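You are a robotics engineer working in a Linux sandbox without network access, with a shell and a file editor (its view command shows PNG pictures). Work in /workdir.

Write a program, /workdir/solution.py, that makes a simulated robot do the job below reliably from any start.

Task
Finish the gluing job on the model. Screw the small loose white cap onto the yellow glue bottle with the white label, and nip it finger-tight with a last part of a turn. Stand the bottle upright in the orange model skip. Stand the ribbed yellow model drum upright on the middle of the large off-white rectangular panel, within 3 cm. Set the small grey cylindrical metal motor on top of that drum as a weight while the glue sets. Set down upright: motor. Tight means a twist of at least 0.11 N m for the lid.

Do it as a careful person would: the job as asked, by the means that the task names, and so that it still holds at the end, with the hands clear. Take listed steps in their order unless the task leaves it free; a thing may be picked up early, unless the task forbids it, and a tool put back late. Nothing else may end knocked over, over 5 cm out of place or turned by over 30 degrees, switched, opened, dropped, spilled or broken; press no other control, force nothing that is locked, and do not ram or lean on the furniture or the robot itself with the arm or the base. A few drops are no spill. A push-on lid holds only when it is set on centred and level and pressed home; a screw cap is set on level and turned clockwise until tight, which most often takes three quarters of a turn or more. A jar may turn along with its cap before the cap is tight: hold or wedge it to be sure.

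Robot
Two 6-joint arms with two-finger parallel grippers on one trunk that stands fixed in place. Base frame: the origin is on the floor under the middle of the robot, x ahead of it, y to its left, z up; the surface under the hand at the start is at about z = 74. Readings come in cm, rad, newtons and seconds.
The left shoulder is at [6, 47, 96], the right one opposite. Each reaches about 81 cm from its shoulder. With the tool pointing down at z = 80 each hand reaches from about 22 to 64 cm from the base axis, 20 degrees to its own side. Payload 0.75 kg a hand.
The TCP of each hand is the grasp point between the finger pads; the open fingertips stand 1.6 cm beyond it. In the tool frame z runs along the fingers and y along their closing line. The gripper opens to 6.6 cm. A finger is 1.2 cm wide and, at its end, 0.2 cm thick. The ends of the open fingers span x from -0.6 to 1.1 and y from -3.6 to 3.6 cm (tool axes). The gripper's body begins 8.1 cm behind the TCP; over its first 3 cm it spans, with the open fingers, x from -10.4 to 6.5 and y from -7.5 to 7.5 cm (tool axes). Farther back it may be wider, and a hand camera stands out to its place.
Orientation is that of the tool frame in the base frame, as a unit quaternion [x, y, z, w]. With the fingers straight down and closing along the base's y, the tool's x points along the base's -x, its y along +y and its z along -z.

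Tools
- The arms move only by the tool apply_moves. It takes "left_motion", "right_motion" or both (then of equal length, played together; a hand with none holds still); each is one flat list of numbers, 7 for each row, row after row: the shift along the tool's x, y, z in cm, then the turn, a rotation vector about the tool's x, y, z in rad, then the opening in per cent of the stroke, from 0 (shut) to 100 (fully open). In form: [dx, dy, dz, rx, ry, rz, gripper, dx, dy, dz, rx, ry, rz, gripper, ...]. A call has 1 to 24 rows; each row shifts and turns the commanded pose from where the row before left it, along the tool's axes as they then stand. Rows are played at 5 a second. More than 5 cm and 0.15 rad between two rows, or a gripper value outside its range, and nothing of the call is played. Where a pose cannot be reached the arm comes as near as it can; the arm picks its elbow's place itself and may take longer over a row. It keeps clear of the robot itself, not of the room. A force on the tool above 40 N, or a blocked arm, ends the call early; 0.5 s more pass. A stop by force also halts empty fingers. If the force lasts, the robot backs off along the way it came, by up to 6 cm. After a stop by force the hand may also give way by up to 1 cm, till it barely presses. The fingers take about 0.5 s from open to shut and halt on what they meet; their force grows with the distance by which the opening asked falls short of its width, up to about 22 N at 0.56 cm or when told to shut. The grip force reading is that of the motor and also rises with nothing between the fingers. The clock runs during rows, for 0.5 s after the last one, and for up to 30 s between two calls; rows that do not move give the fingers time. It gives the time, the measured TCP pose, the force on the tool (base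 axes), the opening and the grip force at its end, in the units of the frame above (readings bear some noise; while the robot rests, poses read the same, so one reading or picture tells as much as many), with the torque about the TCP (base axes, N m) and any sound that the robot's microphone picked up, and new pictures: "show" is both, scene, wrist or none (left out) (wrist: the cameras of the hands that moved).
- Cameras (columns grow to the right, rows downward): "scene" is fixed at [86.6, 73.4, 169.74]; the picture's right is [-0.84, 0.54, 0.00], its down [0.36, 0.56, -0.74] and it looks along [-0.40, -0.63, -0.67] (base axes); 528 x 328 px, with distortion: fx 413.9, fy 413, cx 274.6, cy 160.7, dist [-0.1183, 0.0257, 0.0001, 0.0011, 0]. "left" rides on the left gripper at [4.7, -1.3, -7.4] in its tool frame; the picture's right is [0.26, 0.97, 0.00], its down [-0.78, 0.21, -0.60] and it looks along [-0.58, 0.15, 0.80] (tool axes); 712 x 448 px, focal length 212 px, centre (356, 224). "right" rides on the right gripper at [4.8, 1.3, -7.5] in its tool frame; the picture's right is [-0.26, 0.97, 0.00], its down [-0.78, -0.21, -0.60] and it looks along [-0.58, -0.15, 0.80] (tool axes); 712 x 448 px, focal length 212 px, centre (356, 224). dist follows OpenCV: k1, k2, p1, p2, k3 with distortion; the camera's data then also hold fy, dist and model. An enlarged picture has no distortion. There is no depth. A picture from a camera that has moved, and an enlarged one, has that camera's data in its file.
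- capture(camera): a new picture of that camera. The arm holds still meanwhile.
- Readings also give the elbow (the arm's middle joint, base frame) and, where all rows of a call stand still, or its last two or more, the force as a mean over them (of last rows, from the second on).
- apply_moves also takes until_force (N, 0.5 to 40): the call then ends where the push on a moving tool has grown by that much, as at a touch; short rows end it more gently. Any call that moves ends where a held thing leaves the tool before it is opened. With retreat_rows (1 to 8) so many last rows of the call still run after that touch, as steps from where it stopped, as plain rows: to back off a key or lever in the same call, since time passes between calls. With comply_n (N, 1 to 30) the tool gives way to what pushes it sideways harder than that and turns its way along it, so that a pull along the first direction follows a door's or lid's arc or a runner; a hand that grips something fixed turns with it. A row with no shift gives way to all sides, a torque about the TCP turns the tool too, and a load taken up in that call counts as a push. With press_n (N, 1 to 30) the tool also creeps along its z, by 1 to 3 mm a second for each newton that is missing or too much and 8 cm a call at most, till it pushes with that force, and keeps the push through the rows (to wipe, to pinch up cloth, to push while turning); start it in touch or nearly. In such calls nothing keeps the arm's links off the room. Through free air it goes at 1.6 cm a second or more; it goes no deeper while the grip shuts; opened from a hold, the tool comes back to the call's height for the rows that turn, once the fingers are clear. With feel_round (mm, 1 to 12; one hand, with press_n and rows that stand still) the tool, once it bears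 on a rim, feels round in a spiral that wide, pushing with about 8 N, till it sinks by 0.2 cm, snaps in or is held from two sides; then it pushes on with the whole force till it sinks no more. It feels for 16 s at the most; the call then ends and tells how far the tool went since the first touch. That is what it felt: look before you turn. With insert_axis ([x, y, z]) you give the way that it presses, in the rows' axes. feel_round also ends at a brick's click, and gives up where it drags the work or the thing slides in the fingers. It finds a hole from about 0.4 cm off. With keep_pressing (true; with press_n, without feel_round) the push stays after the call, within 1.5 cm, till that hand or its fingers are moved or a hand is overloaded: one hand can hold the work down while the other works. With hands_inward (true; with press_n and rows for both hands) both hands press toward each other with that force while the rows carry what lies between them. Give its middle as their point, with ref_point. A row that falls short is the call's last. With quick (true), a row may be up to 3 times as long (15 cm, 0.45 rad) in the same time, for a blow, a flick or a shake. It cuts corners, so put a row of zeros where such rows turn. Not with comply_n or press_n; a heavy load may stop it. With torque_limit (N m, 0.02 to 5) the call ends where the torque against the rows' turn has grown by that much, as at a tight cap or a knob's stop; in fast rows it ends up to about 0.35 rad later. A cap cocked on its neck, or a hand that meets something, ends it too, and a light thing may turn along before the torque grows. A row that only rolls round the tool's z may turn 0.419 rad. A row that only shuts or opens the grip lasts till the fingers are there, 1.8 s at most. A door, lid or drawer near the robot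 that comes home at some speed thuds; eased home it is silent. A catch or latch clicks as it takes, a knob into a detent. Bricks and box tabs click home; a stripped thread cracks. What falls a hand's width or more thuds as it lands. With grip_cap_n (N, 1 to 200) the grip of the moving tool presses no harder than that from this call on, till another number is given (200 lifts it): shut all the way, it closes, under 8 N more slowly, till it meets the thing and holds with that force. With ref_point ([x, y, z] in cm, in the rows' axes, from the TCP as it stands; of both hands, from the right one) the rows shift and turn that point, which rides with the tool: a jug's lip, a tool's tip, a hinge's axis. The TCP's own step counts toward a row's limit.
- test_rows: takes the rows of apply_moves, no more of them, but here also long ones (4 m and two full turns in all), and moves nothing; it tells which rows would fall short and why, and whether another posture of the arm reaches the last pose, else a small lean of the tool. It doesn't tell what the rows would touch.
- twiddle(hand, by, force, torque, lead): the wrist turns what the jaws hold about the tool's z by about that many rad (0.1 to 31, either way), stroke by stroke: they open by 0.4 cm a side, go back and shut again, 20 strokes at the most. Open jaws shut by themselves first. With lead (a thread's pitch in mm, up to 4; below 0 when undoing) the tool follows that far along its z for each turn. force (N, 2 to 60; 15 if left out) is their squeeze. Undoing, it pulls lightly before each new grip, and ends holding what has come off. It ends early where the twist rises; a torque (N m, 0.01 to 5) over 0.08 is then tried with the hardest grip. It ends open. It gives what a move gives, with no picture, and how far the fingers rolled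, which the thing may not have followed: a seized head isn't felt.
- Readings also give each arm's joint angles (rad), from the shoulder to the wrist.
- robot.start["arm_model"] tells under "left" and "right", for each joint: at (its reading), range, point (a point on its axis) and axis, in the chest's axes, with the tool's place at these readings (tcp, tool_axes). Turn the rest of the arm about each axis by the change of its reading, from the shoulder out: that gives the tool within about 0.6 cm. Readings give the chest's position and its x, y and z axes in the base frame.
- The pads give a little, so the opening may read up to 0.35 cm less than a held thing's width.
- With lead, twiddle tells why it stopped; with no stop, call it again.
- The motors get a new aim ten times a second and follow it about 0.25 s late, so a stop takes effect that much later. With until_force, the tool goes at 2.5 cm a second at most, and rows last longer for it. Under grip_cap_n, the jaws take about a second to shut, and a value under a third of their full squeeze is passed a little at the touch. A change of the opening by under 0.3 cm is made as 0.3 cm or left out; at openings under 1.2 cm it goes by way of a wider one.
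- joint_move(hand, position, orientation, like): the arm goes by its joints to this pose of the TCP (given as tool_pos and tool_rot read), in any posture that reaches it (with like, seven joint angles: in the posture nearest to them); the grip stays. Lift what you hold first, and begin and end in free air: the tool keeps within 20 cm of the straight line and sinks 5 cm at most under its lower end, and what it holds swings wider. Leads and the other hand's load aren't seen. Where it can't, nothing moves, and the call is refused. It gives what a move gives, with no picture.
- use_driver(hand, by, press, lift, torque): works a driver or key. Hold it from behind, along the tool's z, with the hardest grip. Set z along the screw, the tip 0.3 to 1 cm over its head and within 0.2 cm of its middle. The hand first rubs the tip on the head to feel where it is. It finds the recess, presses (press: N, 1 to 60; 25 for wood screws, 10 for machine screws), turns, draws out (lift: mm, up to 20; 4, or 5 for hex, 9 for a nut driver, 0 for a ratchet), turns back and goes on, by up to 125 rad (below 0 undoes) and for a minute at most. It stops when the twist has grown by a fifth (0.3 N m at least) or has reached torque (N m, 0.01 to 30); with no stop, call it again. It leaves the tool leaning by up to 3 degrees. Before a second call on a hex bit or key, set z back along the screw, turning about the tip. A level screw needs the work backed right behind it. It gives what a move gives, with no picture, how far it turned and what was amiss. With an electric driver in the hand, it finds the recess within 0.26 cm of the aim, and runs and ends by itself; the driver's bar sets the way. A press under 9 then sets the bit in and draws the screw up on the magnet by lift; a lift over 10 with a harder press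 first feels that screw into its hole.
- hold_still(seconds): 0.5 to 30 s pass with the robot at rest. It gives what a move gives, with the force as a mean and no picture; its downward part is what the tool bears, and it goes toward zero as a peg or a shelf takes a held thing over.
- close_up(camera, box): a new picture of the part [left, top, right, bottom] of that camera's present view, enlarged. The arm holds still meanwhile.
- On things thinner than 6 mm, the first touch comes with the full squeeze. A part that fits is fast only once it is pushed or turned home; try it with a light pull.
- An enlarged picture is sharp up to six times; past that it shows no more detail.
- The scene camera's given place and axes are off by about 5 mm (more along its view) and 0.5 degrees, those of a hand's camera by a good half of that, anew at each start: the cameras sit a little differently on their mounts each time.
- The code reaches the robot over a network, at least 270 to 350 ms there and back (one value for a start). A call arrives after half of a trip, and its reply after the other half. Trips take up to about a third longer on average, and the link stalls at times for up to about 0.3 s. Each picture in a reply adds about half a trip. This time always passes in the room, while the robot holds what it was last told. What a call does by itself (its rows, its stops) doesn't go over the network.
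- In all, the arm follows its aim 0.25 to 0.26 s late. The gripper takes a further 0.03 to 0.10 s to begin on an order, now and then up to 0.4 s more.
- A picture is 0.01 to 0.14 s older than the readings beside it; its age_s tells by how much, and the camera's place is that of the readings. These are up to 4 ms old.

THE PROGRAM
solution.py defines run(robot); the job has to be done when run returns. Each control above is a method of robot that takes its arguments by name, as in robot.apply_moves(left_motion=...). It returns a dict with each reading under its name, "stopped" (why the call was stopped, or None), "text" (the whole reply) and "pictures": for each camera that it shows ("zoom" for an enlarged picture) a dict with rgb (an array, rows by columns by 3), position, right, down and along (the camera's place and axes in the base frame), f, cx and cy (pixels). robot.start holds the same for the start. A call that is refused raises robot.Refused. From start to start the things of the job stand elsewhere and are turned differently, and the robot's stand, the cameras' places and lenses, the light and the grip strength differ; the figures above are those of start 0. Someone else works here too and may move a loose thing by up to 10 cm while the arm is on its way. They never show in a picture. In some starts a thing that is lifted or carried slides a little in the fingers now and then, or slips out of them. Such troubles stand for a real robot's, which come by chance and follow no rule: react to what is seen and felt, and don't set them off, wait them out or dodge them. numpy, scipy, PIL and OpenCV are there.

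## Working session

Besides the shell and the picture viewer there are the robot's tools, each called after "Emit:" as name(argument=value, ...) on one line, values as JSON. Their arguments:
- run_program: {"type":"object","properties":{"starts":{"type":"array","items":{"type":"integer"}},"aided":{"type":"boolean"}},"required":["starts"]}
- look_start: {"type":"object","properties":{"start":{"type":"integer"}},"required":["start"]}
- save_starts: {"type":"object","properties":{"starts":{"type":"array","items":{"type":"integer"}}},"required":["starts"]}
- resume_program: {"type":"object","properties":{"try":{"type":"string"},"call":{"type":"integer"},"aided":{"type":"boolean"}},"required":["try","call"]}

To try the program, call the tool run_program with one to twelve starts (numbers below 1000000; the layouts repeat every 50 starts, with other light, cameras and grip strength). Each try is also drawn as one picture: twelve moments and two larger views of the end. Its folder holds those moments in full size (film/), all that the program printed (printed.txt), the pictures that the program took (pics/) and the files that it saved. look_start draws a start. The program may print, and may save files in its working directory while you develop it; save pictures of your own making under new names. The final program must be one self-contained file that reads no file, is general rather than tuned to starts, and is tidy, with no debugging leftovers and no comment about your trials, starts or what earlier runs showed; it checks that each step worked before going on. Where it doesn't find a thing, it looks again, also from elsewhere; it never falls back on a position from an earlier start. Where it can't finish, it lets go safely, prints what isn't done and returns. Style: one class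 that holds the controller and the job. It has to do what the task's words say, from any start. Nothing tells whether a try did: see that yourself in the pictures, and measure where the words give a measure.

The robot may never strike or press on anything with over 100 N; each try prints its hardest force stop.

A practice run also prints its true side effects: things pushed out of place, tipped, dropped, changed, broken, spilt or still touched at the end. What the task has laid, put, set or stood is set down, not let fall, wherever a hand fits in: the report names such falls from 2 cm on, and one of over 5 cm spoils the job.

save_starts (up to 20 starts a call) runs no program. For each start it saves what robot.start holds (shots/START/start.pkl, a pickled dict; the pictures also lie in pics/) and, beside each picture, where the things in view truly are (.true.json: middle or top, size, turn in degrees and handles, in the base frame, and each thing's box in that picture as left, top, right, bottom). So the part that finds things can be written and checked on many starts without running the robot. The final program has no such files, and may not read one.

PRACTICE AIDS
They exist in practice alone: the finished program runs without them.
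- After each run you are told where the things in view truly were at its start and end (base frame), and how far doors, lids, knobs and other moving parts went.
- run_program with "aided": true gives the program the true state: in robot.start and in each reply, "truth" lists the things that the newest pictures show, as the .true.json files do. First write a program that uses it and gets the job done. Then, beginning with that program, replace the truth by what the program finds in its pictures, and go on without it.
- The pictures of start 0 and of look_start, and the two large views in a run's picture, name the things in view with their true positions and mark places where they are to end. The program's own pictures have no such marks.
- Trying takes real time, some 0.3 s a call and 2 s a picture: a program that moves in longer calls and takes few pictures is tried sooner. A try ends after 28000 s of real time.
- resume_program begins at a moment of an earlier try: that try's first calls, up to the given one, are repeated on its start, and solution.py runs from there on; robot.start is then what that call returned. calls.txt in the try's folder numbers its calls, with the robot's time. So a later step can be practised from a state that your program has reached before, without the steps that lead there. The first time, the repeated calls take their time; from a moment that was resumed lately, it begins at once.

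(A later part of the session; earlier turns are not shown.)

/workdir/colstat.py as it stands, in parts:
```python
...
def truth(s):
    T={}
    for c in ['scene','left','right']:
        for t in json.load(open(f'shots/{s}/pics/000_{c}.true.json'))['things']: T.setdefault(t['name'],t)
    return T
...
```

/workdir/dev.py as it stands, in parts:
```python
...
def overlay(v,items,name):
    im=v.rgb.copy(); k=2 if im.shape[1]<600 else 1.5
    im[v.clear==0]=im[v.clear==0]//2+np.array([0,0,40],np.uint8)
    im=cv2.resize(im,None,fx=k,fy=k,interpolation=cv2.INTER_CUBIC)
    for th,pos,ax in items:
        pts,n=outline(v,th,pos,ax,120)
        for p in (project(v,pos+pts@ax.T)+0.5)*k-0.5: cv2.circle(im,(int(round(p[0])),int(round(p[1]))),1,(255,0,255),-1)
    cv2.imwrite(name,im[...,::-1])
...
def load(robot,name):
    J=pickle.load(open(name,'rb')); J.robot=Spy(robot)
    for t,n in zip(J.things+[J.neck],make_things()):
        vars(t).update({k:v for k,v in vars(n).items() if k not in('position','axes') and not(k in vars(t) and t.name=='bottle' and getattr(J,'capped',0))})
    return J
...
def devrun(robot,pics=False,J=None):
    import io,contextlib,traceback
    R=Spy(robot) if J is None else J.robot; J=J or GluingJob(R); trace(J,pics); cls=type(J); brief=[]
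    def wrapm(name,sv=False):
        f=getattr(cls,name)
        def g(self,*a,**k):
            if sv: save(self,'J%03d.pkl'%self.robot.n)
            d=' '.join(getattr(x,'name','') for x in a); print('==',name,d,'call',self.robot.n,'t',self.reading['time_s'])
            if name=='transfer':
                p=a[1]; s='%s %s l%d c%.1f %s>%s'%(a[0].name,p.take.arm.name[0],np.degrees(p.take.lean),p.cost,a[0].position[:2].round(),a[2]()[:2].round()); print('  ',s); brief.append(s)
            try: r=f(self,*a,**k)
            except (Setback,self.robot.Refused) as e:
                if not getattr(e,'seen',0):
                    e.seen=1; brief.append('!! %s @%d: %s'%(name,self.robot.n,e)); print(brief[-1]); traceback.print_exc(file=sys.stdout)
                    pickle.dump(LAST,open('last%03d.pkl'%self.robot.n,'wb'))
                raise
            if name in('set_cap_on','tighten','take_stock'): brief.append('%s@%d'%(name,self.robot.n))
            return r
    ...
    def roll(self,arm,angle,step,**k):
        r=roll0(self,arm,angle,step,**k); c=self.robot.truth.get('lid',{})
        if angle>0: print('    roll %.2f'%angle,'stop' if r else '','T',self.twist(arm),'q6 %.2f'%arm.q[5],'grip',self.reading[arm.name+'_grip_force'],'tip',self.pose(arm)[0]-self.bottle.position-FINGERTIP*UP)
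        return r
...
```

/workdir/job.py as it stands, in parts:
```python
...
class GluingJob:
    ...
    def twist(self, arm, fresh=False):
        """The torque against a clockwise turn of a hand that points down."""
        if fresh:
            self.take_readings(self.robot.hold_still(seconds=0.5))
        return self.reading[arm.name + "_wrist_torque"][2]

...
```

Emit:
run_program(starts=[21,24,26,27,28,29,30,31,32,33], aided=true)

```text
start 21: the program ran to its end; ended at 513 s after 288 calls; force stops 0; side effects: none; picture: runs/036_start21/film.png
truly, at the start (base frame, cm): glue bottle middle [38.6, 6.2, 78.9], turned -170.0 degrees; model skip middle [45.5, -16.3, 76.3], turned 99.0 degrees; yellow model drum middle [26.2, -23.5, 77.1], turned -172.0 degrees; spare floor panel middle [32.5, 20.1, 74.4], turned -11.0 degrees; drive motor middle [27.8, -9.4, 76.8], turned -41.0 degrees; lid middle [44.0, 2.0, 74.8], turned -90.0 degrees; stray screw middle [46.4, 34.3, 74.2], turned -111.0 degrees; paint brush middle [61.4, 9.1, 74.5], turned 5.0 degrees; stray screw middle [49.1, -38.1, 74.2], turned 20.0 degrees; paint stirrer middle [64.1, 13.4, 74.4], turned -10.0 degrees; yellow duster middle [62.3, -4.4, 74.0], its own corners [[52.3, 6.0, 74.1], [51.7, -13.8, 74.1], [71.6, -14.4, 74.2], [72.2, 5.3, 74.1]], 100% lying open; model timber middle [61.0, -27.5, 74.7], turned -104.0 degrees; cup of nuts middle [65.5, -18.5, 77.0], turned -90.0 degrees; model timber middle [58.5, -33.8, 74.7], turned -85.0 degrees
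truly, at the end (base frame, cm): glue bottle middle [45.8, -16.5, 79.3], turned 152.0 degrees; model skip middle [45.5, -16.3, 76.3], turned 99.0 degrees; yellow model drum middle [32.8, 19.9, 77.9], turned -137.0 degrees; spare floor panel middle [32.5, 20.1, 74.4], turned -11.0 degrees; drive motor middle [32.8, 19.7, 83.9], turned -20.0 degrees; lid middle [45.8, -16.5, 83.7], turned -45.0 degrees; near cab door middle [22.5, -74.5, 89.9], turned to 0.0 degrees (shut 0.0, open 80.0); spare wheel middle [52.0, -44.5, 75.1], turned -90.0 degrees; loading ramp middle [52.0, 47.7, 74.6], turned -90.0 degrees; far cab door middle [39.9, -74.5, 89.9], turned to 0.0 degrees (shut 0.0, open 80.0); green battery middle [53.0, -55.0, 75.0], turned -86.0 degrees; model timber middle [58.5, -33.8, 74.7], turned -85.0 degrees; stray screw middle [48.0, 15.5, 74.2], turned -35.0 degrees; truck front wheels middle [31.2, -76.5, 78.3], turned to -0.0 degrees (shut 0.0, open 360.0); model timber middle [60.0, -36.0, 74.7], turned -86.0 degrees; model truck middle [31.2, -95.7, 88.5], turned -90.0 degrees
truly, parts that move: near cab door turns from 0 (shut) to 80 (open) degrees: 0 at the start, 0 to 0 on the way, 0 at the end; far cab door turns from 0 (shut) to 80 (open) degrees: 0 at the start, 0 to 0 on the way, 0 at the end; truck front wheels turns from 0 (shut) to 360 (open) degrees: -0 at the start, -0 to -0 on the way, -0 at the end; drill switch turns from 0 (shut) to 24 (open) degrees: -0 at the start, -0 to -0 on the way, -0 at the end
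bottle l l0 c0.0 [38.  6.]>[44. 12.] | cap l l10 c0.9 [44.  2.]>[50. 22.] | set_cap_on@97 | tighten@134 | bottle l l0 c0.0 [44. 12.]>[32.  0.] | bottle r l0 c0.0 [32. -0.]>[ 45. -17.] | drum r l0 c0.0 [ 26. -24.]>[30.  0.] | drum l l0 c0.0 [30.  0.]>[32. 20.] | motor l l10 c1.4 [ 27. -10.]>[32. 20.] | take_stock@288
open: []

start 24: the program ran to its end; ended at 478 s after 274 calls; force stops 0; side effects: none; picture: runs/036_start24/film.png
truly, at the start (base frame, cm): glue bottle middle [30.6, -12.8, 78.9], turned 72.0 degrees; model skip middle [46.5, -17.0, 76.3], turned -100.0 degrees; yellow model drum middle [32.8, -27.0, 77.1], turned 55.0 degrees; spare floor panel middle [37.6, 24.5, 74.4], turned -162.0 degrees; drive motor middle [24.2, -8.1, 76.8], turned -166.0 degrees; lid middle [44.0, 2.0, 74.8], turned -90.0 degrees; spare wheel middle [52.0, -44.5, 75.1], turned -90.0 degrees; model timber middle [58.5, -33.8, 74.7], turned -85.0 degrees; model timber middle [61.0, -27.5, 74.7], turned -104.0 degrees; model timber middle [60.0, -36.0, 74.7], turned -86.0 degrees; cup of nuts middle [65.5, -18.5, 77.0], turned -90.0 degrees
truly, at the end (base frame, cm): glue bottle middle [46.6, -17.2, 79.3], turned 52.0 degrees; model skip middle [46.5, -17.0, 76.3], turned -100.0 degrees; yellow model drum middle [37.7, 24.4, 77.9], turned 105.0 degrees; spare floor panel middle [37.6, 24.5, 74.4], turned -162.0 degrees; drive motor middle [38.0, 24.4, 83.9], turned -137.0 degrees; stray screw middle [46.4, 34.3, 74.2], turned -111.0 degrees; lid middle [46.6, -17.2, 83.7], turned -115.0 degrees; near cab door middle [22.5, -74.5, 89.9], turned to 0.0 degrees (shut 0.0, open 80.0); spare wheel middle [52.0, -44.5, 75.1], turned -90.0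 degrees; loading ramp middle [52.0, 47.7, 74.6], turned -90.0 degrees; far cab door middle [39.9, -74.5, 89.9], turned to 0.0 degrees (shut 0.0, open 80.0); green battery middle [53.0, -55.0, 75.0], turned -86.0 degrees; stray screw middle [48.0, 15.5, 74.2], turned -35.0 degrees; truck front wheels middle [31.2, -76.5, 78.3], turned to -0.0 degrees (shut 0.0, open 360.0); model timber middle [58.5, -33.8, 74.7], turned -85.0 degrees; model truck middle [31.2, -95.7, 88.5], turned -90.0 degrees
truly, parts that move: near cab door turns from 0 (shut) to 80 (open) degrees: 0 at the start, 0 to 0 on the way, 0 at the end; far cab door turns from 0 (shut) to 80 (open) degrees: 0 at the start, 0 to 0 on the way, 0 at the end; truck front wheels turns from 0 (shut) to 360 (open) degrees: -0 at the start, -0 to -0 on the way, -0 at the end
bottle r l0 c0.0 [ 31. -13.]>[32. -6.] | cap r l10 c1.8 [44.  2.]>[ 36. -18.] | set_cap_on@91 | tighten@121 | bottle r l0 c0.0 [32. -6.]>[ 47. -18.] | drum r l0 c0.0 [ 33. -27.]>[32.  0.] | drum l l0 c0.0 [32.  0.]>[37. 24.] | motor l l0 c1.8 [24. -8.]>[38. 24.] | !! pick_up @203: the motor is not where it was | take_stock@225 | motor l l10 c0.6 [33. -6.]>[38. 24.] | take_stock@274
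open: []

start 26: the program ran to its end; ended at 505 s after 295 calls; force stops 0; side effects: none; picture: runs/036_start26/film.png
truly, at the start (base frame, cm): glue bottle middle [45.8, -9.2, 78.9], turned 0.0 degrees; model skip middle [63.0, -24.5, 76.3], turned 0.0 degrees; yellow model drum middle [39.1, -30.6, 77.1], turned -164.0 degrees; spare floor panel middle [50.0, 15.6, 74.4], turned 75.0 degrees; drive motor middle [37.4, 4.8, 76.8], turned -140.0 degrees; lid middle [54.0, -3.0, 74.8], turned -90.0 degrees; paint brush middle [71.4, 4.1, 74.5], turned 5.0 degrees
truly, at the end (base frame, cm): glue bottle middle [63.1, -24.3, 79.3], turned -23.0 degrees; model skip middle [63.0, -24.5, 76.3], turned 0.0 degrees; yellow model drum middle [50.2, 15.4, 77.9], turned -112.0 degrees; spare floor panel middle [50.0, 15.6, 74.4], turned 75.0 degrees; drive motor middle [50.2, 15.5, 83.9], turned -122.0 degrees; near cab door middle [32.5, -79.5, 89.9], turned to 0.0 degrees (shut 0.0, open 80.0); stray screw middle [58.2, -30.7, 74.2], turned -106.0 degrees
truly, parts that move: near cab door turns from 0 (shut) to 80 (open) degrees: 0 at the start, 0 to 0 on the way, 0 at the end
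bottle r l0 c0.0 [45. -9.]>[ 38. -12.] | cap r l28 c1.8 [54. -3.]>[ 48. -18.] | set_cap_on@93 | tighten@124 | bottle r l20 c1.1 [ 38. -12.]>[ 63. -24.] | !! pick_up @146: the bottle has slid in the fingers | take_stock@177 | bottle r l20 c1.1 [ 38. -12.]>[ 63. -24.] | drum r l0 c0.0 [ 39. -30.]>[36. -6.] | drum l l10 c0.9 [36. -6.]>[50. 16.] | motor l l0 c0.0 [37.  5.]>[50. 16.] | take_stock@295
open: []

start 27: the program ran to its end; ended at 432 s after 256 calls; force stops 0; side effects: none; picture: runs/036_start27/film.png
truly, at the start (base frame, cm): glue bottle middle [49.6, -7.3, 78.9], turned -58.0 degrees; model skip middle [63.0, -19.5, 76.3], turned 0.0 degrees; yellow model drum middle [52.1, -17.0, 77.1], turned 143.0 degrees; spare floor panel middle [45.5, 12.8, 74.4], turned 168.0 degrees; drive motor middle [42.5, -10.3, 76.8], turned 16.0 degrees; lid middle [54.0, 2.0, 74.8], turned -90.0 degrees
truly, at the end (base frame, cm): glue bottle middle [63.1, -19.6, 79.3], turned -72.0 degrees; model skip middle [63.0, -19.5, 76.3], turned 0.0 degrees; yellow model drum middle [45.9, 12.6, 77.9], turned 176.0 degrees; spare floor panel middle [45.5, 12.8, 74.4], turned 168.0 degrees; drive motor middle [46.1, 12.6, 83.9], turned 33.0 degrees; near cab door middle [32.5, -74.5, 89.9], turned to 0.0 degrees (shut 0.0, open 80.0)
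truly, parts that move: near cab door turns from 0 (shut) to 80 (open) degrees: 0 at the start, 0 to 0 on the way, 0 at the end; far cab door turns from 0 (shut) to 80 (open) degrees: 0 at the start, 0 to 0 on the way, 0 at the end
bottle r l10 c0.5 [49. -8.]>[38. -4.] | cap r l42 c2.2 [54.  1.]>[ 38. -16.] | set_cap_on@102 | tighten@136 | bottle r l20 c1.2 [38. -4.]>[ 63. -20.] | drum r l0 c0.0 [ 52. -18.]>[36. -4.] | drum l l10 c0.5 [36. -4.]>[45. 12.] | motor l l35 c2.0 [ 42. -11.]>[45. 12.] | take_stock@256
open: []

start 28: the program ran to its end; ended at 486 s after 270 calls; force stops 0; side effects: none; picture: runs/036_start28/film.png
truly, at the start (base frame, cm): glue bottle middle [46.9, -16.3, 78.9], turned 84.0 degrees; model skip middle [58.0, -19.5, 76.3], turned 0.0 degrees; yellow model drum middle [47.5, -22.7, 77.1], turned -81.0 degrees; spare floor panel middle [43.1, 19.4, 74.4], turned 66.0 degrees; drive motor middle [46.9, -4.1, 76.8], turned 121.0 degrees; lid middle [49.0, 2.0, 74.8], turned -90.0 degrees; stray screw middle [53.0, 15.5, 74.2], turned -35.0 degrees; spare wheel middle [57.0, -44.5, 75.1], turned -90.0 degrees; model timber middle [63.5, -33.8, 74.7], turned -85.0 degrees; model timber middle [65.0, -36.0, 74.7], turned -86.0 degrees; model timber middle [66.0, -27.5, 74.7], turned -104.0 degrees; paint brush middle [66.4, 9.1, 74.5], turned 5.0 degrees; yellow duster middle [67.3, -4.4, 74.0], its own corners [[57.3, 6.0, 74.1], [56.7, -13.8, 74.1], [76.6, -14.4, 74.2], [77.2, 5.3, 74.1]], 100% lying open; cup of nuts middle [70.5, -18.5, 77.0], turned -90.0 degrees; green battery middle [58.0, -55.0, 75.0], turned -86.0 degrees; paint stirrer middle [69.1, 13.4, 74.4], turned -10.0 degrees
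truly, at the end (base frame, cm): glue bottle middle [57.7, -19.5, 79.3], turned 47.0 degrees; model skip middle [58.0, -19.5, 76.3], turned 0.0 degrees; yellow model drum middle [43.3, 19.2, 77.9], turned -25.0 degrees; spare floor panel middle [43.1, 19.4, 74.4], turned 66.0 degrees; drive motor middle [43.5, 19.3, 83.9], turned 136.0 degrees; near cab door middle [27.5, -74.5, 89.9], turned to 0.0 degrees (shut 0.0, open 80.0); stray screw middle [51.4, 34.3, 74.2], turned -111.0 degrees; far cab door middle [44.9, -74.5, 89.9], turned to 0.0 degrees (shut 0.0, open 80.0); spare wheel middle [57.0, -44.5, 75.1], turned -90.0 degrees; stray screw middle [53.2, -25.7, 74.2], turned -106.0 degrees; lid middle [57.7, -19.5, 83.7], turned 169.0 degrees; loading ramp middle [57.0, 47.7, 74.6], turned -90.0 degrees; truck front wheels middle [36.2, -76.5, 78.3], turned to -0.0 degrees (shut 0.0, open 360.0); model truck middle [36.2, -95.7, 88.5], turned -90.0 degrees
truly, parts that move: near cab door turns from 0 (shut) to 80 (open) degrees: 0 at the start, 0 to 0 on the way, 0 at the end; far cab door turns from 0 (shut) to 80 (open) degrees: 0 at the start, 0 to 0 on the way, 0 at the end; truck front wheels turns from 0 (shut) to 360 (open) degrees: -0 at the start, -0 to -0 on the way, -0 at the end
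bottle r l0 c0.5 [ 47. -16.]>[40. -4.] | cap l l28 c2.1 [50.  2.]>[ 32. -12.] | set_cap_on@104 | tighten@138 | bottle r l10 c0.5 [40. -4.]>[ 58. -19.] | drum r l0 c0.0 [ 48. -23.]>[32. -2.] | drum l l0 c0.0 [32. -2.]>[44. 20.] | motor l l28 c1.6 [47. -4.]>[44. 20.] | take_stock@270
open: []

start 29: the program ran to its end; ended at 415 s after 238 calls; force stops 0; side effects: none; picture: runs/036_start29/film.png
truly, at the start (base frame, cm): glue bottle middle [45.3, -10.8, 78.9], turned -131.0 degrees; model skip middle [58.0, -19.5, 76.3], turned 0.0 degrees; yellow model drum middle [31.3, -13.0, 77.1], turned 116.0 degrees; spare floor panel middle [36.0, 15.5, 74.4], turned 31.0 degrees; drive motor middle [37.3, -2.7, 76.8], turned -173.0 degrees; lid middle [49.0, 2.0, 74.8], turned -90.0 degrees; stray screw middle [53.2, -25.7, 74.2], turned -106.0 degrees; paint brush middle [66.4, 9.1, 74.5], turned 5.0 degrees; stray screw middle [54.1, -38.1, 74.2], turned 20.0 degrees; yellow duster middle [67.3, -4.4, 74.0], its own corners [[57.3, 6.0, 74.1], [56.7, -13.8, 74.1], [76.6, -14.4, 74.2], [77.2, 5.3, 74.1]], 100% lying open; paint stirrer middle [69.1, 13.4, 74.4], turned -10.0 degrees
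truly, at the end (base frame, cm): glue bottle middle [57.7, -19.4, 79.3], turned 129.0 degrees; model skip middle [58.0, -19.5, 76.3], turned 0.0 degrees; yellow model drum middle [36.2, 15.2, 77.9], turned 136.0 degrees; spare floor panel middle [36.0, 15.5, 74.4], turned 31.0 degrees; drive motor middle [36.3, 15.1, 83.9], turned -161.0 degrees; near cab door middle [27.5, -74.5, 89.9], turned to 0.0 degrees (shut 0.0, open 80.0); stray screw middle [54.1, -38.1, 74.2], turned 20.0 degrees; stray screw middle [53.2, -25.7, 74.2], turned -106.0 degrees; spare wheel middle [57.0, -44.5, 75.1], turned -90.0 degrees; far cab door middle [44.9, -74.5, 89.9], turned to 0.0 degrees (shut 0.0, open 80.0); loading ramp middle [57.0, 47.7, 74.6], turned -90.0 degrees; lid middle [57.7, -19.4, 83.7], turned -175.0 degrees
truly, parts that move: near cab door turns from 0 (shut) to 80 (open) degrees: 0 at the start, 0 to 0 on the way, 0 at the end; far cab door turns from 0 (shut) to 80 (open) degrees: 0 at the start, 0 to 0 on the way, 0 at the end; truck front wheels turns from 0 (shut) to 360 (open) degrees: -0 at the start, -0 to -0 on the way, -0 at the end
bottle r l0 c0.3 [ 46. -11.]>[32.  0.] | cap r l20 c2.3 [49.  1.]>[ 42. -18.] | set_cap_on@99 | tighten@130 | bottle r l10 c1.0 [32.  0.]>[ 59. -20.] | drum l l28 c1.8 [ 32. -14.]>[36. 15.] | motor l l10 c0.5 [38. -3.]>[36. 15.] | take_stock@238
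open: []

start 30: the program ran to its end; ended at 461 s after 258 calls; force stops 0; side effects: none; picture: runs/036_start30/film.png
truly, at the start (base frame, cm): glue bottle middle [51.0, -10.4, 78.9], turned -16.0 degrees; model skip middle [63.0, -19.5, 76.3], turned 0.0 degrees; yellow model drum middle [42.7, -10.0, 77.1], turned -168.0 degrees; spare floor panel middle [49.3, 15.8, 74.4], turned 77.0 degrees; drive motor middle [33.7, 7.2, 76.8], turned 178.0 degrees; lid middle [54.0, 2.0, 74.8], turned -90.0 degrees
truly, at the end (base frame, cm): glue bottle middle [63.4, -19.3, 79.3], turned -28.0 degrees; model skip middle [63.0, -19.5, 76.3], turned 0.0 degrees; yellow model drum middle [49.7, 15.8, 77.9], turned -147.0 degrees; spare floor panel middle [49.3, 15.8, 74.4], turned 77.0 degrees; drive motor middle [49.6, 15.7, 83.9], turned -162.0 degrees; near cab door middle [32.5, -74.5, 89.9], turned to 0.0 degrees (shut 0.0, open 80.0); stray screw middle [56.4, 34.3, 74.2], turned -111.0 degrees; far cab door middle [49.9, -74.5, 89.9], turned to 0.0 degrees (shut 0.0, open 80.0)
truly, parts that move: near cab door turns from 0 (shut) to 80 (open) degrees: 0 at the start, 0 to 0 on the way, 0 at the end; far cab door turns from 0 (shut) to 80 (open) degrees: 0 at the start, 0 to 0 on the way, 0 at the end
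bottle r l10 c0.5 [ 51. -11.]>[36.  0.] | cap l l35 c2.1 [54.  2.]>[36. 16.] | !! carry @62: the panel has been moved | take_stock@97 | set_cap_on@129 | tighten@158 | bottle r l20 c1.2 [36.  0.]>[ 63. -20.] | drum l l35 c2.4 [ 42. -10.]>[49. 16.] | motor l l0 c0.0 [33.  7.]>[49. 16.] | take_stock@258
open: []

start 31: the program ran to its end; ended at 396 s after 221 calls; force stops 0; side effects: none; picture: runs/036_start31/film.png
truly, at the start (base frame, cm): glue bottle middle [35.8, 4.0, 78.9], turned -101.0 degrees; model skip middle [53.0, -14.5, 76.3], turned 0.0 degrees; yellow model drum middle [45.3, -4.3, 77.1], turned 157.0 degrees; spare floor panel middle [35.6, 26.1, 74.4], turned -48.0 degrees; drive motor middle [34.8, -2.0, 76.8], turned 96.0 degrees; lid middle [44.0, 7.0, 74.8], turned -90.0 degrees; paint brush middle [61.4, 14.1, 74.5], turned 5.0 degrees
truly, at the end (base frame, cm): glue bottle middle [53.6, -14.5, 79.3], turned -133.0 degrees; model skip middle [53.0, -14.5, 76.3], turned 0.0 degrees; yellow model drum middle [35.7, 26.0, 77.9], turned 175.0 degrees; spare floor panel middle [35.6, 26.1, 74.4], turned -48.0 degrees; drive motor middle [35.8, 25.9, 83.9], turned 121.0 degrees; near cab door middle [22.5, -69.5, 89.9], turned to 0.0 degrees (shut 0.0, open 80.0); stray screw middle [46.4, 39.3, 74.2], turned -111.0 degrees; far cab door middle [39.9, -69.5, 89.9], turned to 0.0 degrees (shut 0.0, open 80.0); spare wheel middle [52.0, -39.5, 75.1], turned -90.0 degrees; truck front wheels middle [31.2, -71.5, 78.3], turned to -0.0 degrees (shut 0.0, open 360.0); model truck middle [31.2, -90.7, 88.5], turned -90.0 degrees; loading ramp middle [52.0, 52.7, 74.6], turned -90.0 degrees; green battery middle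 [53.0, -50.0, 75.0], turned -86.0 degrees; stray screw middle [48.0, 20.5, 74.2], turned -35.0 degrees; stray screw middle [48.2, -20.7, 74.2], turned -106.0 degrees; lid middle [53.6, -14.5, 83.7], turned 94.0 degrees
truly, parts that move: far cab door turns from 0 (shut) to 80 (open) degrees: 0 at the start, 0 to 0 on the way, 0 at the end; truck front wheels turns from 0 (shut) to 360 (open) degrees: -0 at the start, -0 to -0 on the way, -0 at the end; near cab door turns from 0 (shut) to 80 (open) degrees: 0 at the start, 0 to 0 on the way, 0 at the end
bottle l l0 c0.1 [36.  4.]>[28. 18.] | set_cap_on@78 | tighten@105 | bottle r l35 c2.4 [28. 18.]>[ 53. -14.] | drum l l20 c1.8 [45. -4.]>[35. 26.] | motor l l0 c0.4 [35. -2.]>[36. 26.] | take_stock@221
open: []

start 32: the program ran to its end; ended at 457 s after 253 calls; force stops 0; side effects: none; picture: runs/036_start32/film.png
truly, at the start (base frame, cm): glue bottle middle [44.2, -7.8, 78.9], turned -9.0 degrees; model skip middle [58.0, -19.5, 76.3], turned 0.0 degrees; yellow model drum middle [27.6, -13.1, 77.1], turned 118.0 degrees; spare floor panel middle [33.3, 16.1, 74.4], turned -147.0 degrees; drive motor middle [33.0, 2.2, 76.8], turned 111.0 degrees; lid middle [49.0, 2.0, 74.8], turned -90.0 degrees; model timber middle [63.5, -33.8, 74.7], turned -85.0 degrees; spare wheel middle [57.0, -44.5, 75.1], turned -90.0 degrees; model timber middle [66.0, -27.5, 74.7], turned -104.0 degrees
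truly, at the end (base frame, cm): glue bottle middle [57.8, -19.5, 79.3], turned -27.0 degrees; model skip middle [58.0, -19.5, 76.3], turned 0.0 degrees; yellow model drum middle [33.5, 16.2, 77.9], turned 165.0 degrees; spare floor panel middle [33.3, 16.1, 74.4], turned -147.0 degrees; drive motor middle [33.6, 16.2, 83.9], turned 121.0 degrees; near cab door middle [27.5, -74.5, 89.9], turned to 0.0 degrees (shut 0.0, open 80.0); stray screw middle [51.4, 34.3, 74.2], turned -111.0 degrees; stray screw middle [53.2, -25.7, 74.2], turned -106.0 degrees; spare wheel middle [57.0, -44.5, 75.1], turned -90.0 degrees; far cab door middle [44.9, -74.5, 89.9], turned to 0.0 degrees (shut 0.0, open 80.0); loading ramp middle [57.0, 47.7, 74.6], turned -90.0 degrees; lid middle [57.8, -19.5, 83.8], turned -150.0 degrees; truck front wheels middle [36.2, -76.5, 78.3], turned to -0.0 degrees (shut 0.0, open 360.0); green battery middle [58.0, -55.0, 75.0], turned -86.0 degrees
truly, parts that move: far cab door turns from 0 (shut) to 80 (open) degrees: 0 at the start, 0 to 0 on the way, 0 at the end; near cab door turns from 0 (shut) to 80 (open) degrees: 0 at the start, 0 to 0 on the way, 0 at the end; truck front wheels turns from 0 (shut) to 360 (open) degrees: -0 at the start, -0 to -0 on the way, -0 at the end
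bottle r l0 c0.0 [44. -8.]>[ 42. -16.] | cap r l20 c1.8 [49.  2.]>[ 48. -26.] | set_cap_on@97 | tighten@128 | bottle r l10 c0.5 [ 42. -16.]>[ 57. -20.] | drum l l20 c2.1 [ 27. -13.]>[33. 16.] | !! pick_up @161: the drum has been moved | take_stock@182 | drum r l35 c2.8 [ 32. -22.]>[33. 16.] | motor l l0 c0.0 [32.  2.]>[33. 16.] | take_stock@253
open: []

start 33: the program ran to its end; ended at 448 s after 256 calls; force stops 0; side effects: none; picture: runs/036_start33/film.png
truly, at the start (base frame, cm): glue bottle middle [47.6, -3.0, 78.9], turned 3.0 degrees; model skip middle [58.0, -14.5, 76.3], turned 0.0 degrees; yellow model drum middle [40.5, -14.5, 77.1], turned 112.0 degrees; spare floor panel middle [45.0, 22.3, 74.4], turned -92.0 degrees; drive motor middle [34.7, 13.8, 76.8], turned -103.0 degrees; lid middle [49.0, 7.0, 74.8], turned -90.0 degrees; stray screw middle [53.0, 20.5, 74.2], turned -35.0 degrees; spare wheel middle [57.0, -39.5, 75.1], turned -90.0 degrees; model timber middle [63.5, -28.8, 74.7], turned -85.0 degrees; model timber middle [66.0, -22.5, 74.7], turned -104.0 degrees; model timber middle [65.0, -31.0, 74.7], turned -86.0 degrees; paint brush middle [66.4, 14.1, 74.5], turned 5.0 degrees; cup of nuts middle [70.5, -13.5, 77.0], turned -90.0 degrees; yellow duster middle [67.3, 0.6, 74.0], its own corners [[57.3, 11.0, 74.1], [56.7, -8.8, 74.1], [76.6, -9.4, 74.2], [77.2, 10.3, 74.1]], 100% lying open
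truly, at the end (base frame, cm): glue bottle middle [58.2, -14.3, 79.3], turned -13.0 degrees; model skip middle [58.0, -14.5, 76.3], turned 0.0 degrees; yellow model drum middle [45.1, 22.4, 77.9], turned 164.0 degrees; spare floor panel middle [45.0, 22.3, 74.4], turned -92.0 degrees; drive motor middle [45.0, 22.3, 83.9], turned -78.0 degrees; near cab door middle [27.5, -69.5, 89.9], turned to 0.0 degrees (shut 0.0, open 80.0); far cab door middle [44.9, -69.5, 89.9], turned to 0.0 degrees (shut 0.0, open 80.0); stray screw middle [54.1, -33.1, 74.2], turned 20.0 degrees; truck front wheels middle [36.2, -71.5, 78.3], turned to -0.0 degrees (shut 0.0, open 360.0); model truck middle [36.2, -90.7, 88.5], turned -90.0 degrees; spare wheel middle [57.0, -39.5, 75.1], turned -90.0 degrees; loading ramp middle [57.0, 52.7, 74.6], turned -90.0 degrees; stray screw middle [53.0, 20.5, 74.2], turned -35.0 degrees; stray screw middle [53.2, -20.7, 74.2], turned -106.0 degrees; green battery middle [58.0, -50.0, 75.0], turned -86.0 degrees
truly, parts that move: near cab door turns from 0 (shut) to 80 (open) degrees: 0 at the start, 0 to 0 on the way, 0 at the end; far cab door turns from 0 (shut) to 80 (open) degrees: 0 at the start, 0 to 0 on the way, 0 at the end; truck front wheels turns from 0 (shut) to 360 (open) degrees: -0 at the start, -0 to -0 on the way, -0 at the end
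bottle r l10 c0.8 [48. -3.]>[36.  4.] | cap l l10 c0.6 [49.  7.]>[34. 22.] | set_cap_on@107 | tighten@134 | bottle r l10 c1.0 [36.  4.]>[ 58. -15.] | drum r l0 c0.0 [ 40. -15.]>[32.  2.] | drum l l0 c0.0 [32.  3.]>[45. 22.] | motor l l0 c0.0 [35. 14.]>[45. 22.] | take_stock@256
open: []
```

```bash
cd /workdir && grep -A14 '== tighten' runs/036_start32/log.txt | cut -c1-160; grep -h 'roll 0.05' runs/036*/log.txt | awk '{print $4}' | tr '\n' ' '; grep -B8 -A3 '^!!' runs/036_start26/log.txt | cut -c1-170; grep -B8 -A1 '^!!' runs/036_start24/log.txt | cut -c1-170
python3 - <<'EOF'
s=open('/workdir/dev.py').read()
s=s.replace("""        r=roll0(self,arm,angle,step,**k); c=self.robot.truth.get('lid',{})
""","""        def rel(): T=self.robot.truth; return np.array([T['lid']['yaw']-T['glue bottle']['yaw'],T['glue bottle']['yaw']]) if 'lid' in T and 'glue bottle' in T else np.zeros(2)
        b=rel(); r=roll0(self,arm,angle,step,**k); tot[:]+=(rel()-b+180)%360-180
""").replace("cls=type(J); brief=[]\n","cls=type(J); brief=[]; tot=np.zeros(2)\n").replace("""if name in('set_cap_on','tighten','take_stock'): brief.append('%s@%d'%(name,self.robot.n))""","""if name in('set_cap_on','take_stock'): brief.append('%s@%d'%(name,self.robot.n))
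            if name=='tighten': brief.append('tighten@%d cap%d bottle%d T%.2f'%(self.robot.n,*tot,self.twist(a[0].arm)))""").replace("'T',self.twist(arm),'q6","'T',self.twist(arm),tot,'q6")
open('/workdir/dev.py','w').write(s)
EOF
```

```text
== tighten  call 97 t 185.1
    roll 0.00  T 0.07 q6 1.22 grip 0.2 tip [-0.26  0.13  9.01]
    roll 1.20  T -0.03 q6 2.40 grip 22.1 tip [0.19 0.15 9.61]
    roll 1.20  T 0.07 q6 2.40 grip 22.0 tip [-0.11  0.    8.85]
    roll 1.20  T 0.09 q6 2.40 grip 22.4 tip [-0.1  -0.09  8.86]
    roll 1.20  T 0.0 q6 2.41 grip 22.4 tip [-0.07 -0.16  8.93]
      call 125 apply_moves STOP stopped in row 11 (right hand): the torque grew by the amount asked; the commanded pose is now the measured one []
    roll 1.20 stop T -0.18 q6 2.21 grip 21.6 tip [-0.08 -0.17  8.96]
    roll 0.05  T 0.19 q6 2.23 grip 21.8 tip [-0.08 -0.17  8.95]
    roll 0.05  T 0.29 q6 2.27 grip 22.4 tip [-0.09 -0.16  8.95]
saved J138.pkl at call 138
== deliver bottle call 138 t 261.4
== transfer bottle   skip call 138 t 261.4
   bottle r l10 c0.5 [ 42. -16.]>[ 57. -20.]
== pick_up bottle  call 138 t 261.4
0.41 0.27 0.31 0.24 0.29 0.09 0.21 0.24 0.28 0.4 0.25 0.28 0.18 0.19 0.18 0.39 0.19 0.29 0.29 0.39 == transfer bottle   skip call 135 t 258.6
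   bottle r l20 c1.1 [ 38. -12.]>[ 63. -24.]
== pick_up bottle  call 135 t 258.6
  look 23 call 137 right [ 37.76 -12.49  87.02] shift [0.09 0.24 0.07] 0.5deg
    seen bottle [ 38.06 -12.07  74.  ] d [0.04 0.17] true [38.3, -12.4, 78.9]
  look 24 call 141 right [ 38.07 -12.32  81.  ] shift [-0.04 -0.12 -0.05] 0.2deg
    seen bottle [ 38.08 -12.07  74.  ] d [0.02 0.  ] true [38.3, -12.4, 78.9]
  look 25 call 146 right [ 38.11 -12.45  82.01] shift [ 0.04 -0.06  0.03] 0.1deg
!! pick_up @146: the bottle has slid in the fingers
Traceback (most recent call last):
  File "/workdir/dev.py", line 100, in g
    try: r=f(self,*a,**k)
saved J200.pkl at call 200
== deliver motor call 200 t 348.7
== transfer motor   drum call 200 t 348.7
   motor l l0 c1.8 [24. -8.]>[38. 24.]
== pick_up motor  call 200 t 348.7
      truth 202 drive motor [24.7, -8.0, 76.8] > [33.1, -5.5, 76.8] tilt 0
  look 46 call 203 left [24.13 -8.36 83.39] shift [-0.21 -0.14 -0.08] 0.3deg
!! pick_up @203: the motor is not where it was
Traceback (most recent call last):
```

```bash
cd /workdir && grep -A45 '^!!' runs/036_start26/log.txt | grep 'load\|truth\|seen\|==' | head -20 | cut -c1-190; python3 - <<'EOF'
from dev import *
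L=pickle.load(open('runs/036_start26/last146.pkl','rb'))
for a,f in L: print(a[1].name,a[2],f.position,f.score)
a,f=max(L,key=lambda x:x[1].score); overlay(a[0][0],[(a[1],f.position,f.axes)],'v/a.png')
EOF
```

```text
    self.measure_load(arm, view)
  File "/workdir/dev.py", line 55, in measure_load
  File "/workdir/job.py", line 1062, in measure_load
== take_stock  call 146 t 274.4
== put_aside right call 147 t 277.2
== carry   call 147 t 277.2
      truth 148 glue bottle [38.4, -12.7, 79.2] > [38.3, -12.5, 80.3] tilt 1
      truth 148 lid [38.5, -12.7, 83.7] > [38.3, -12.4, 84.8] tilt 1
    load bottle [2.6  0.09 7.29] d [0.   0.01 0.02] tilt [-0.18 -0.01] z 75.47 true [75.4, 85.3] 1 score 1.00 w 3.8 all [1.0, 1.0]
== set_down   call 149 t 278.6
    load bottle [2.6  0.09 7.29] d [-0.  0. -0.] tilt [0.   0.21] z 74.75 true [74.6, 84.5] 1 score 1.00 w 3.8 all [1.0, 1.0]
    seen bottle [ 38.24 -11.68  74.  ] d [0.04 0.03] true [38.5, -12.0, 78.9]
== deliver bottle call 177 t 322.0
== transfer bottle   skip call 177 t 322.0
== pick_up bottle  call 177 t 322.0
bottle [ 38.23 -12.35  73.78] [ 38.09 -12.4   74.23] 1.0
bottle [ 38.23 -12.35  73.08] [ 38.1  -12.39  74.19] 1.0
bottle [ 38.23 -12.35  72.38] [ 38.52 -12.08  72.79] 0.606644799826358
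bottle [ 38.23 -12.35  71.68] [ 38.72 -11.85  71.9 ] 0.3478761285030219
bottle [ 38.23 -12.35  70.98] [ 38.43 -12.09  71.  ] 0.23888741499178096
bottle [ 38.23 -12.35  70.28] [ 38.25 -12.29  70.33] 0.31880747857786906
```

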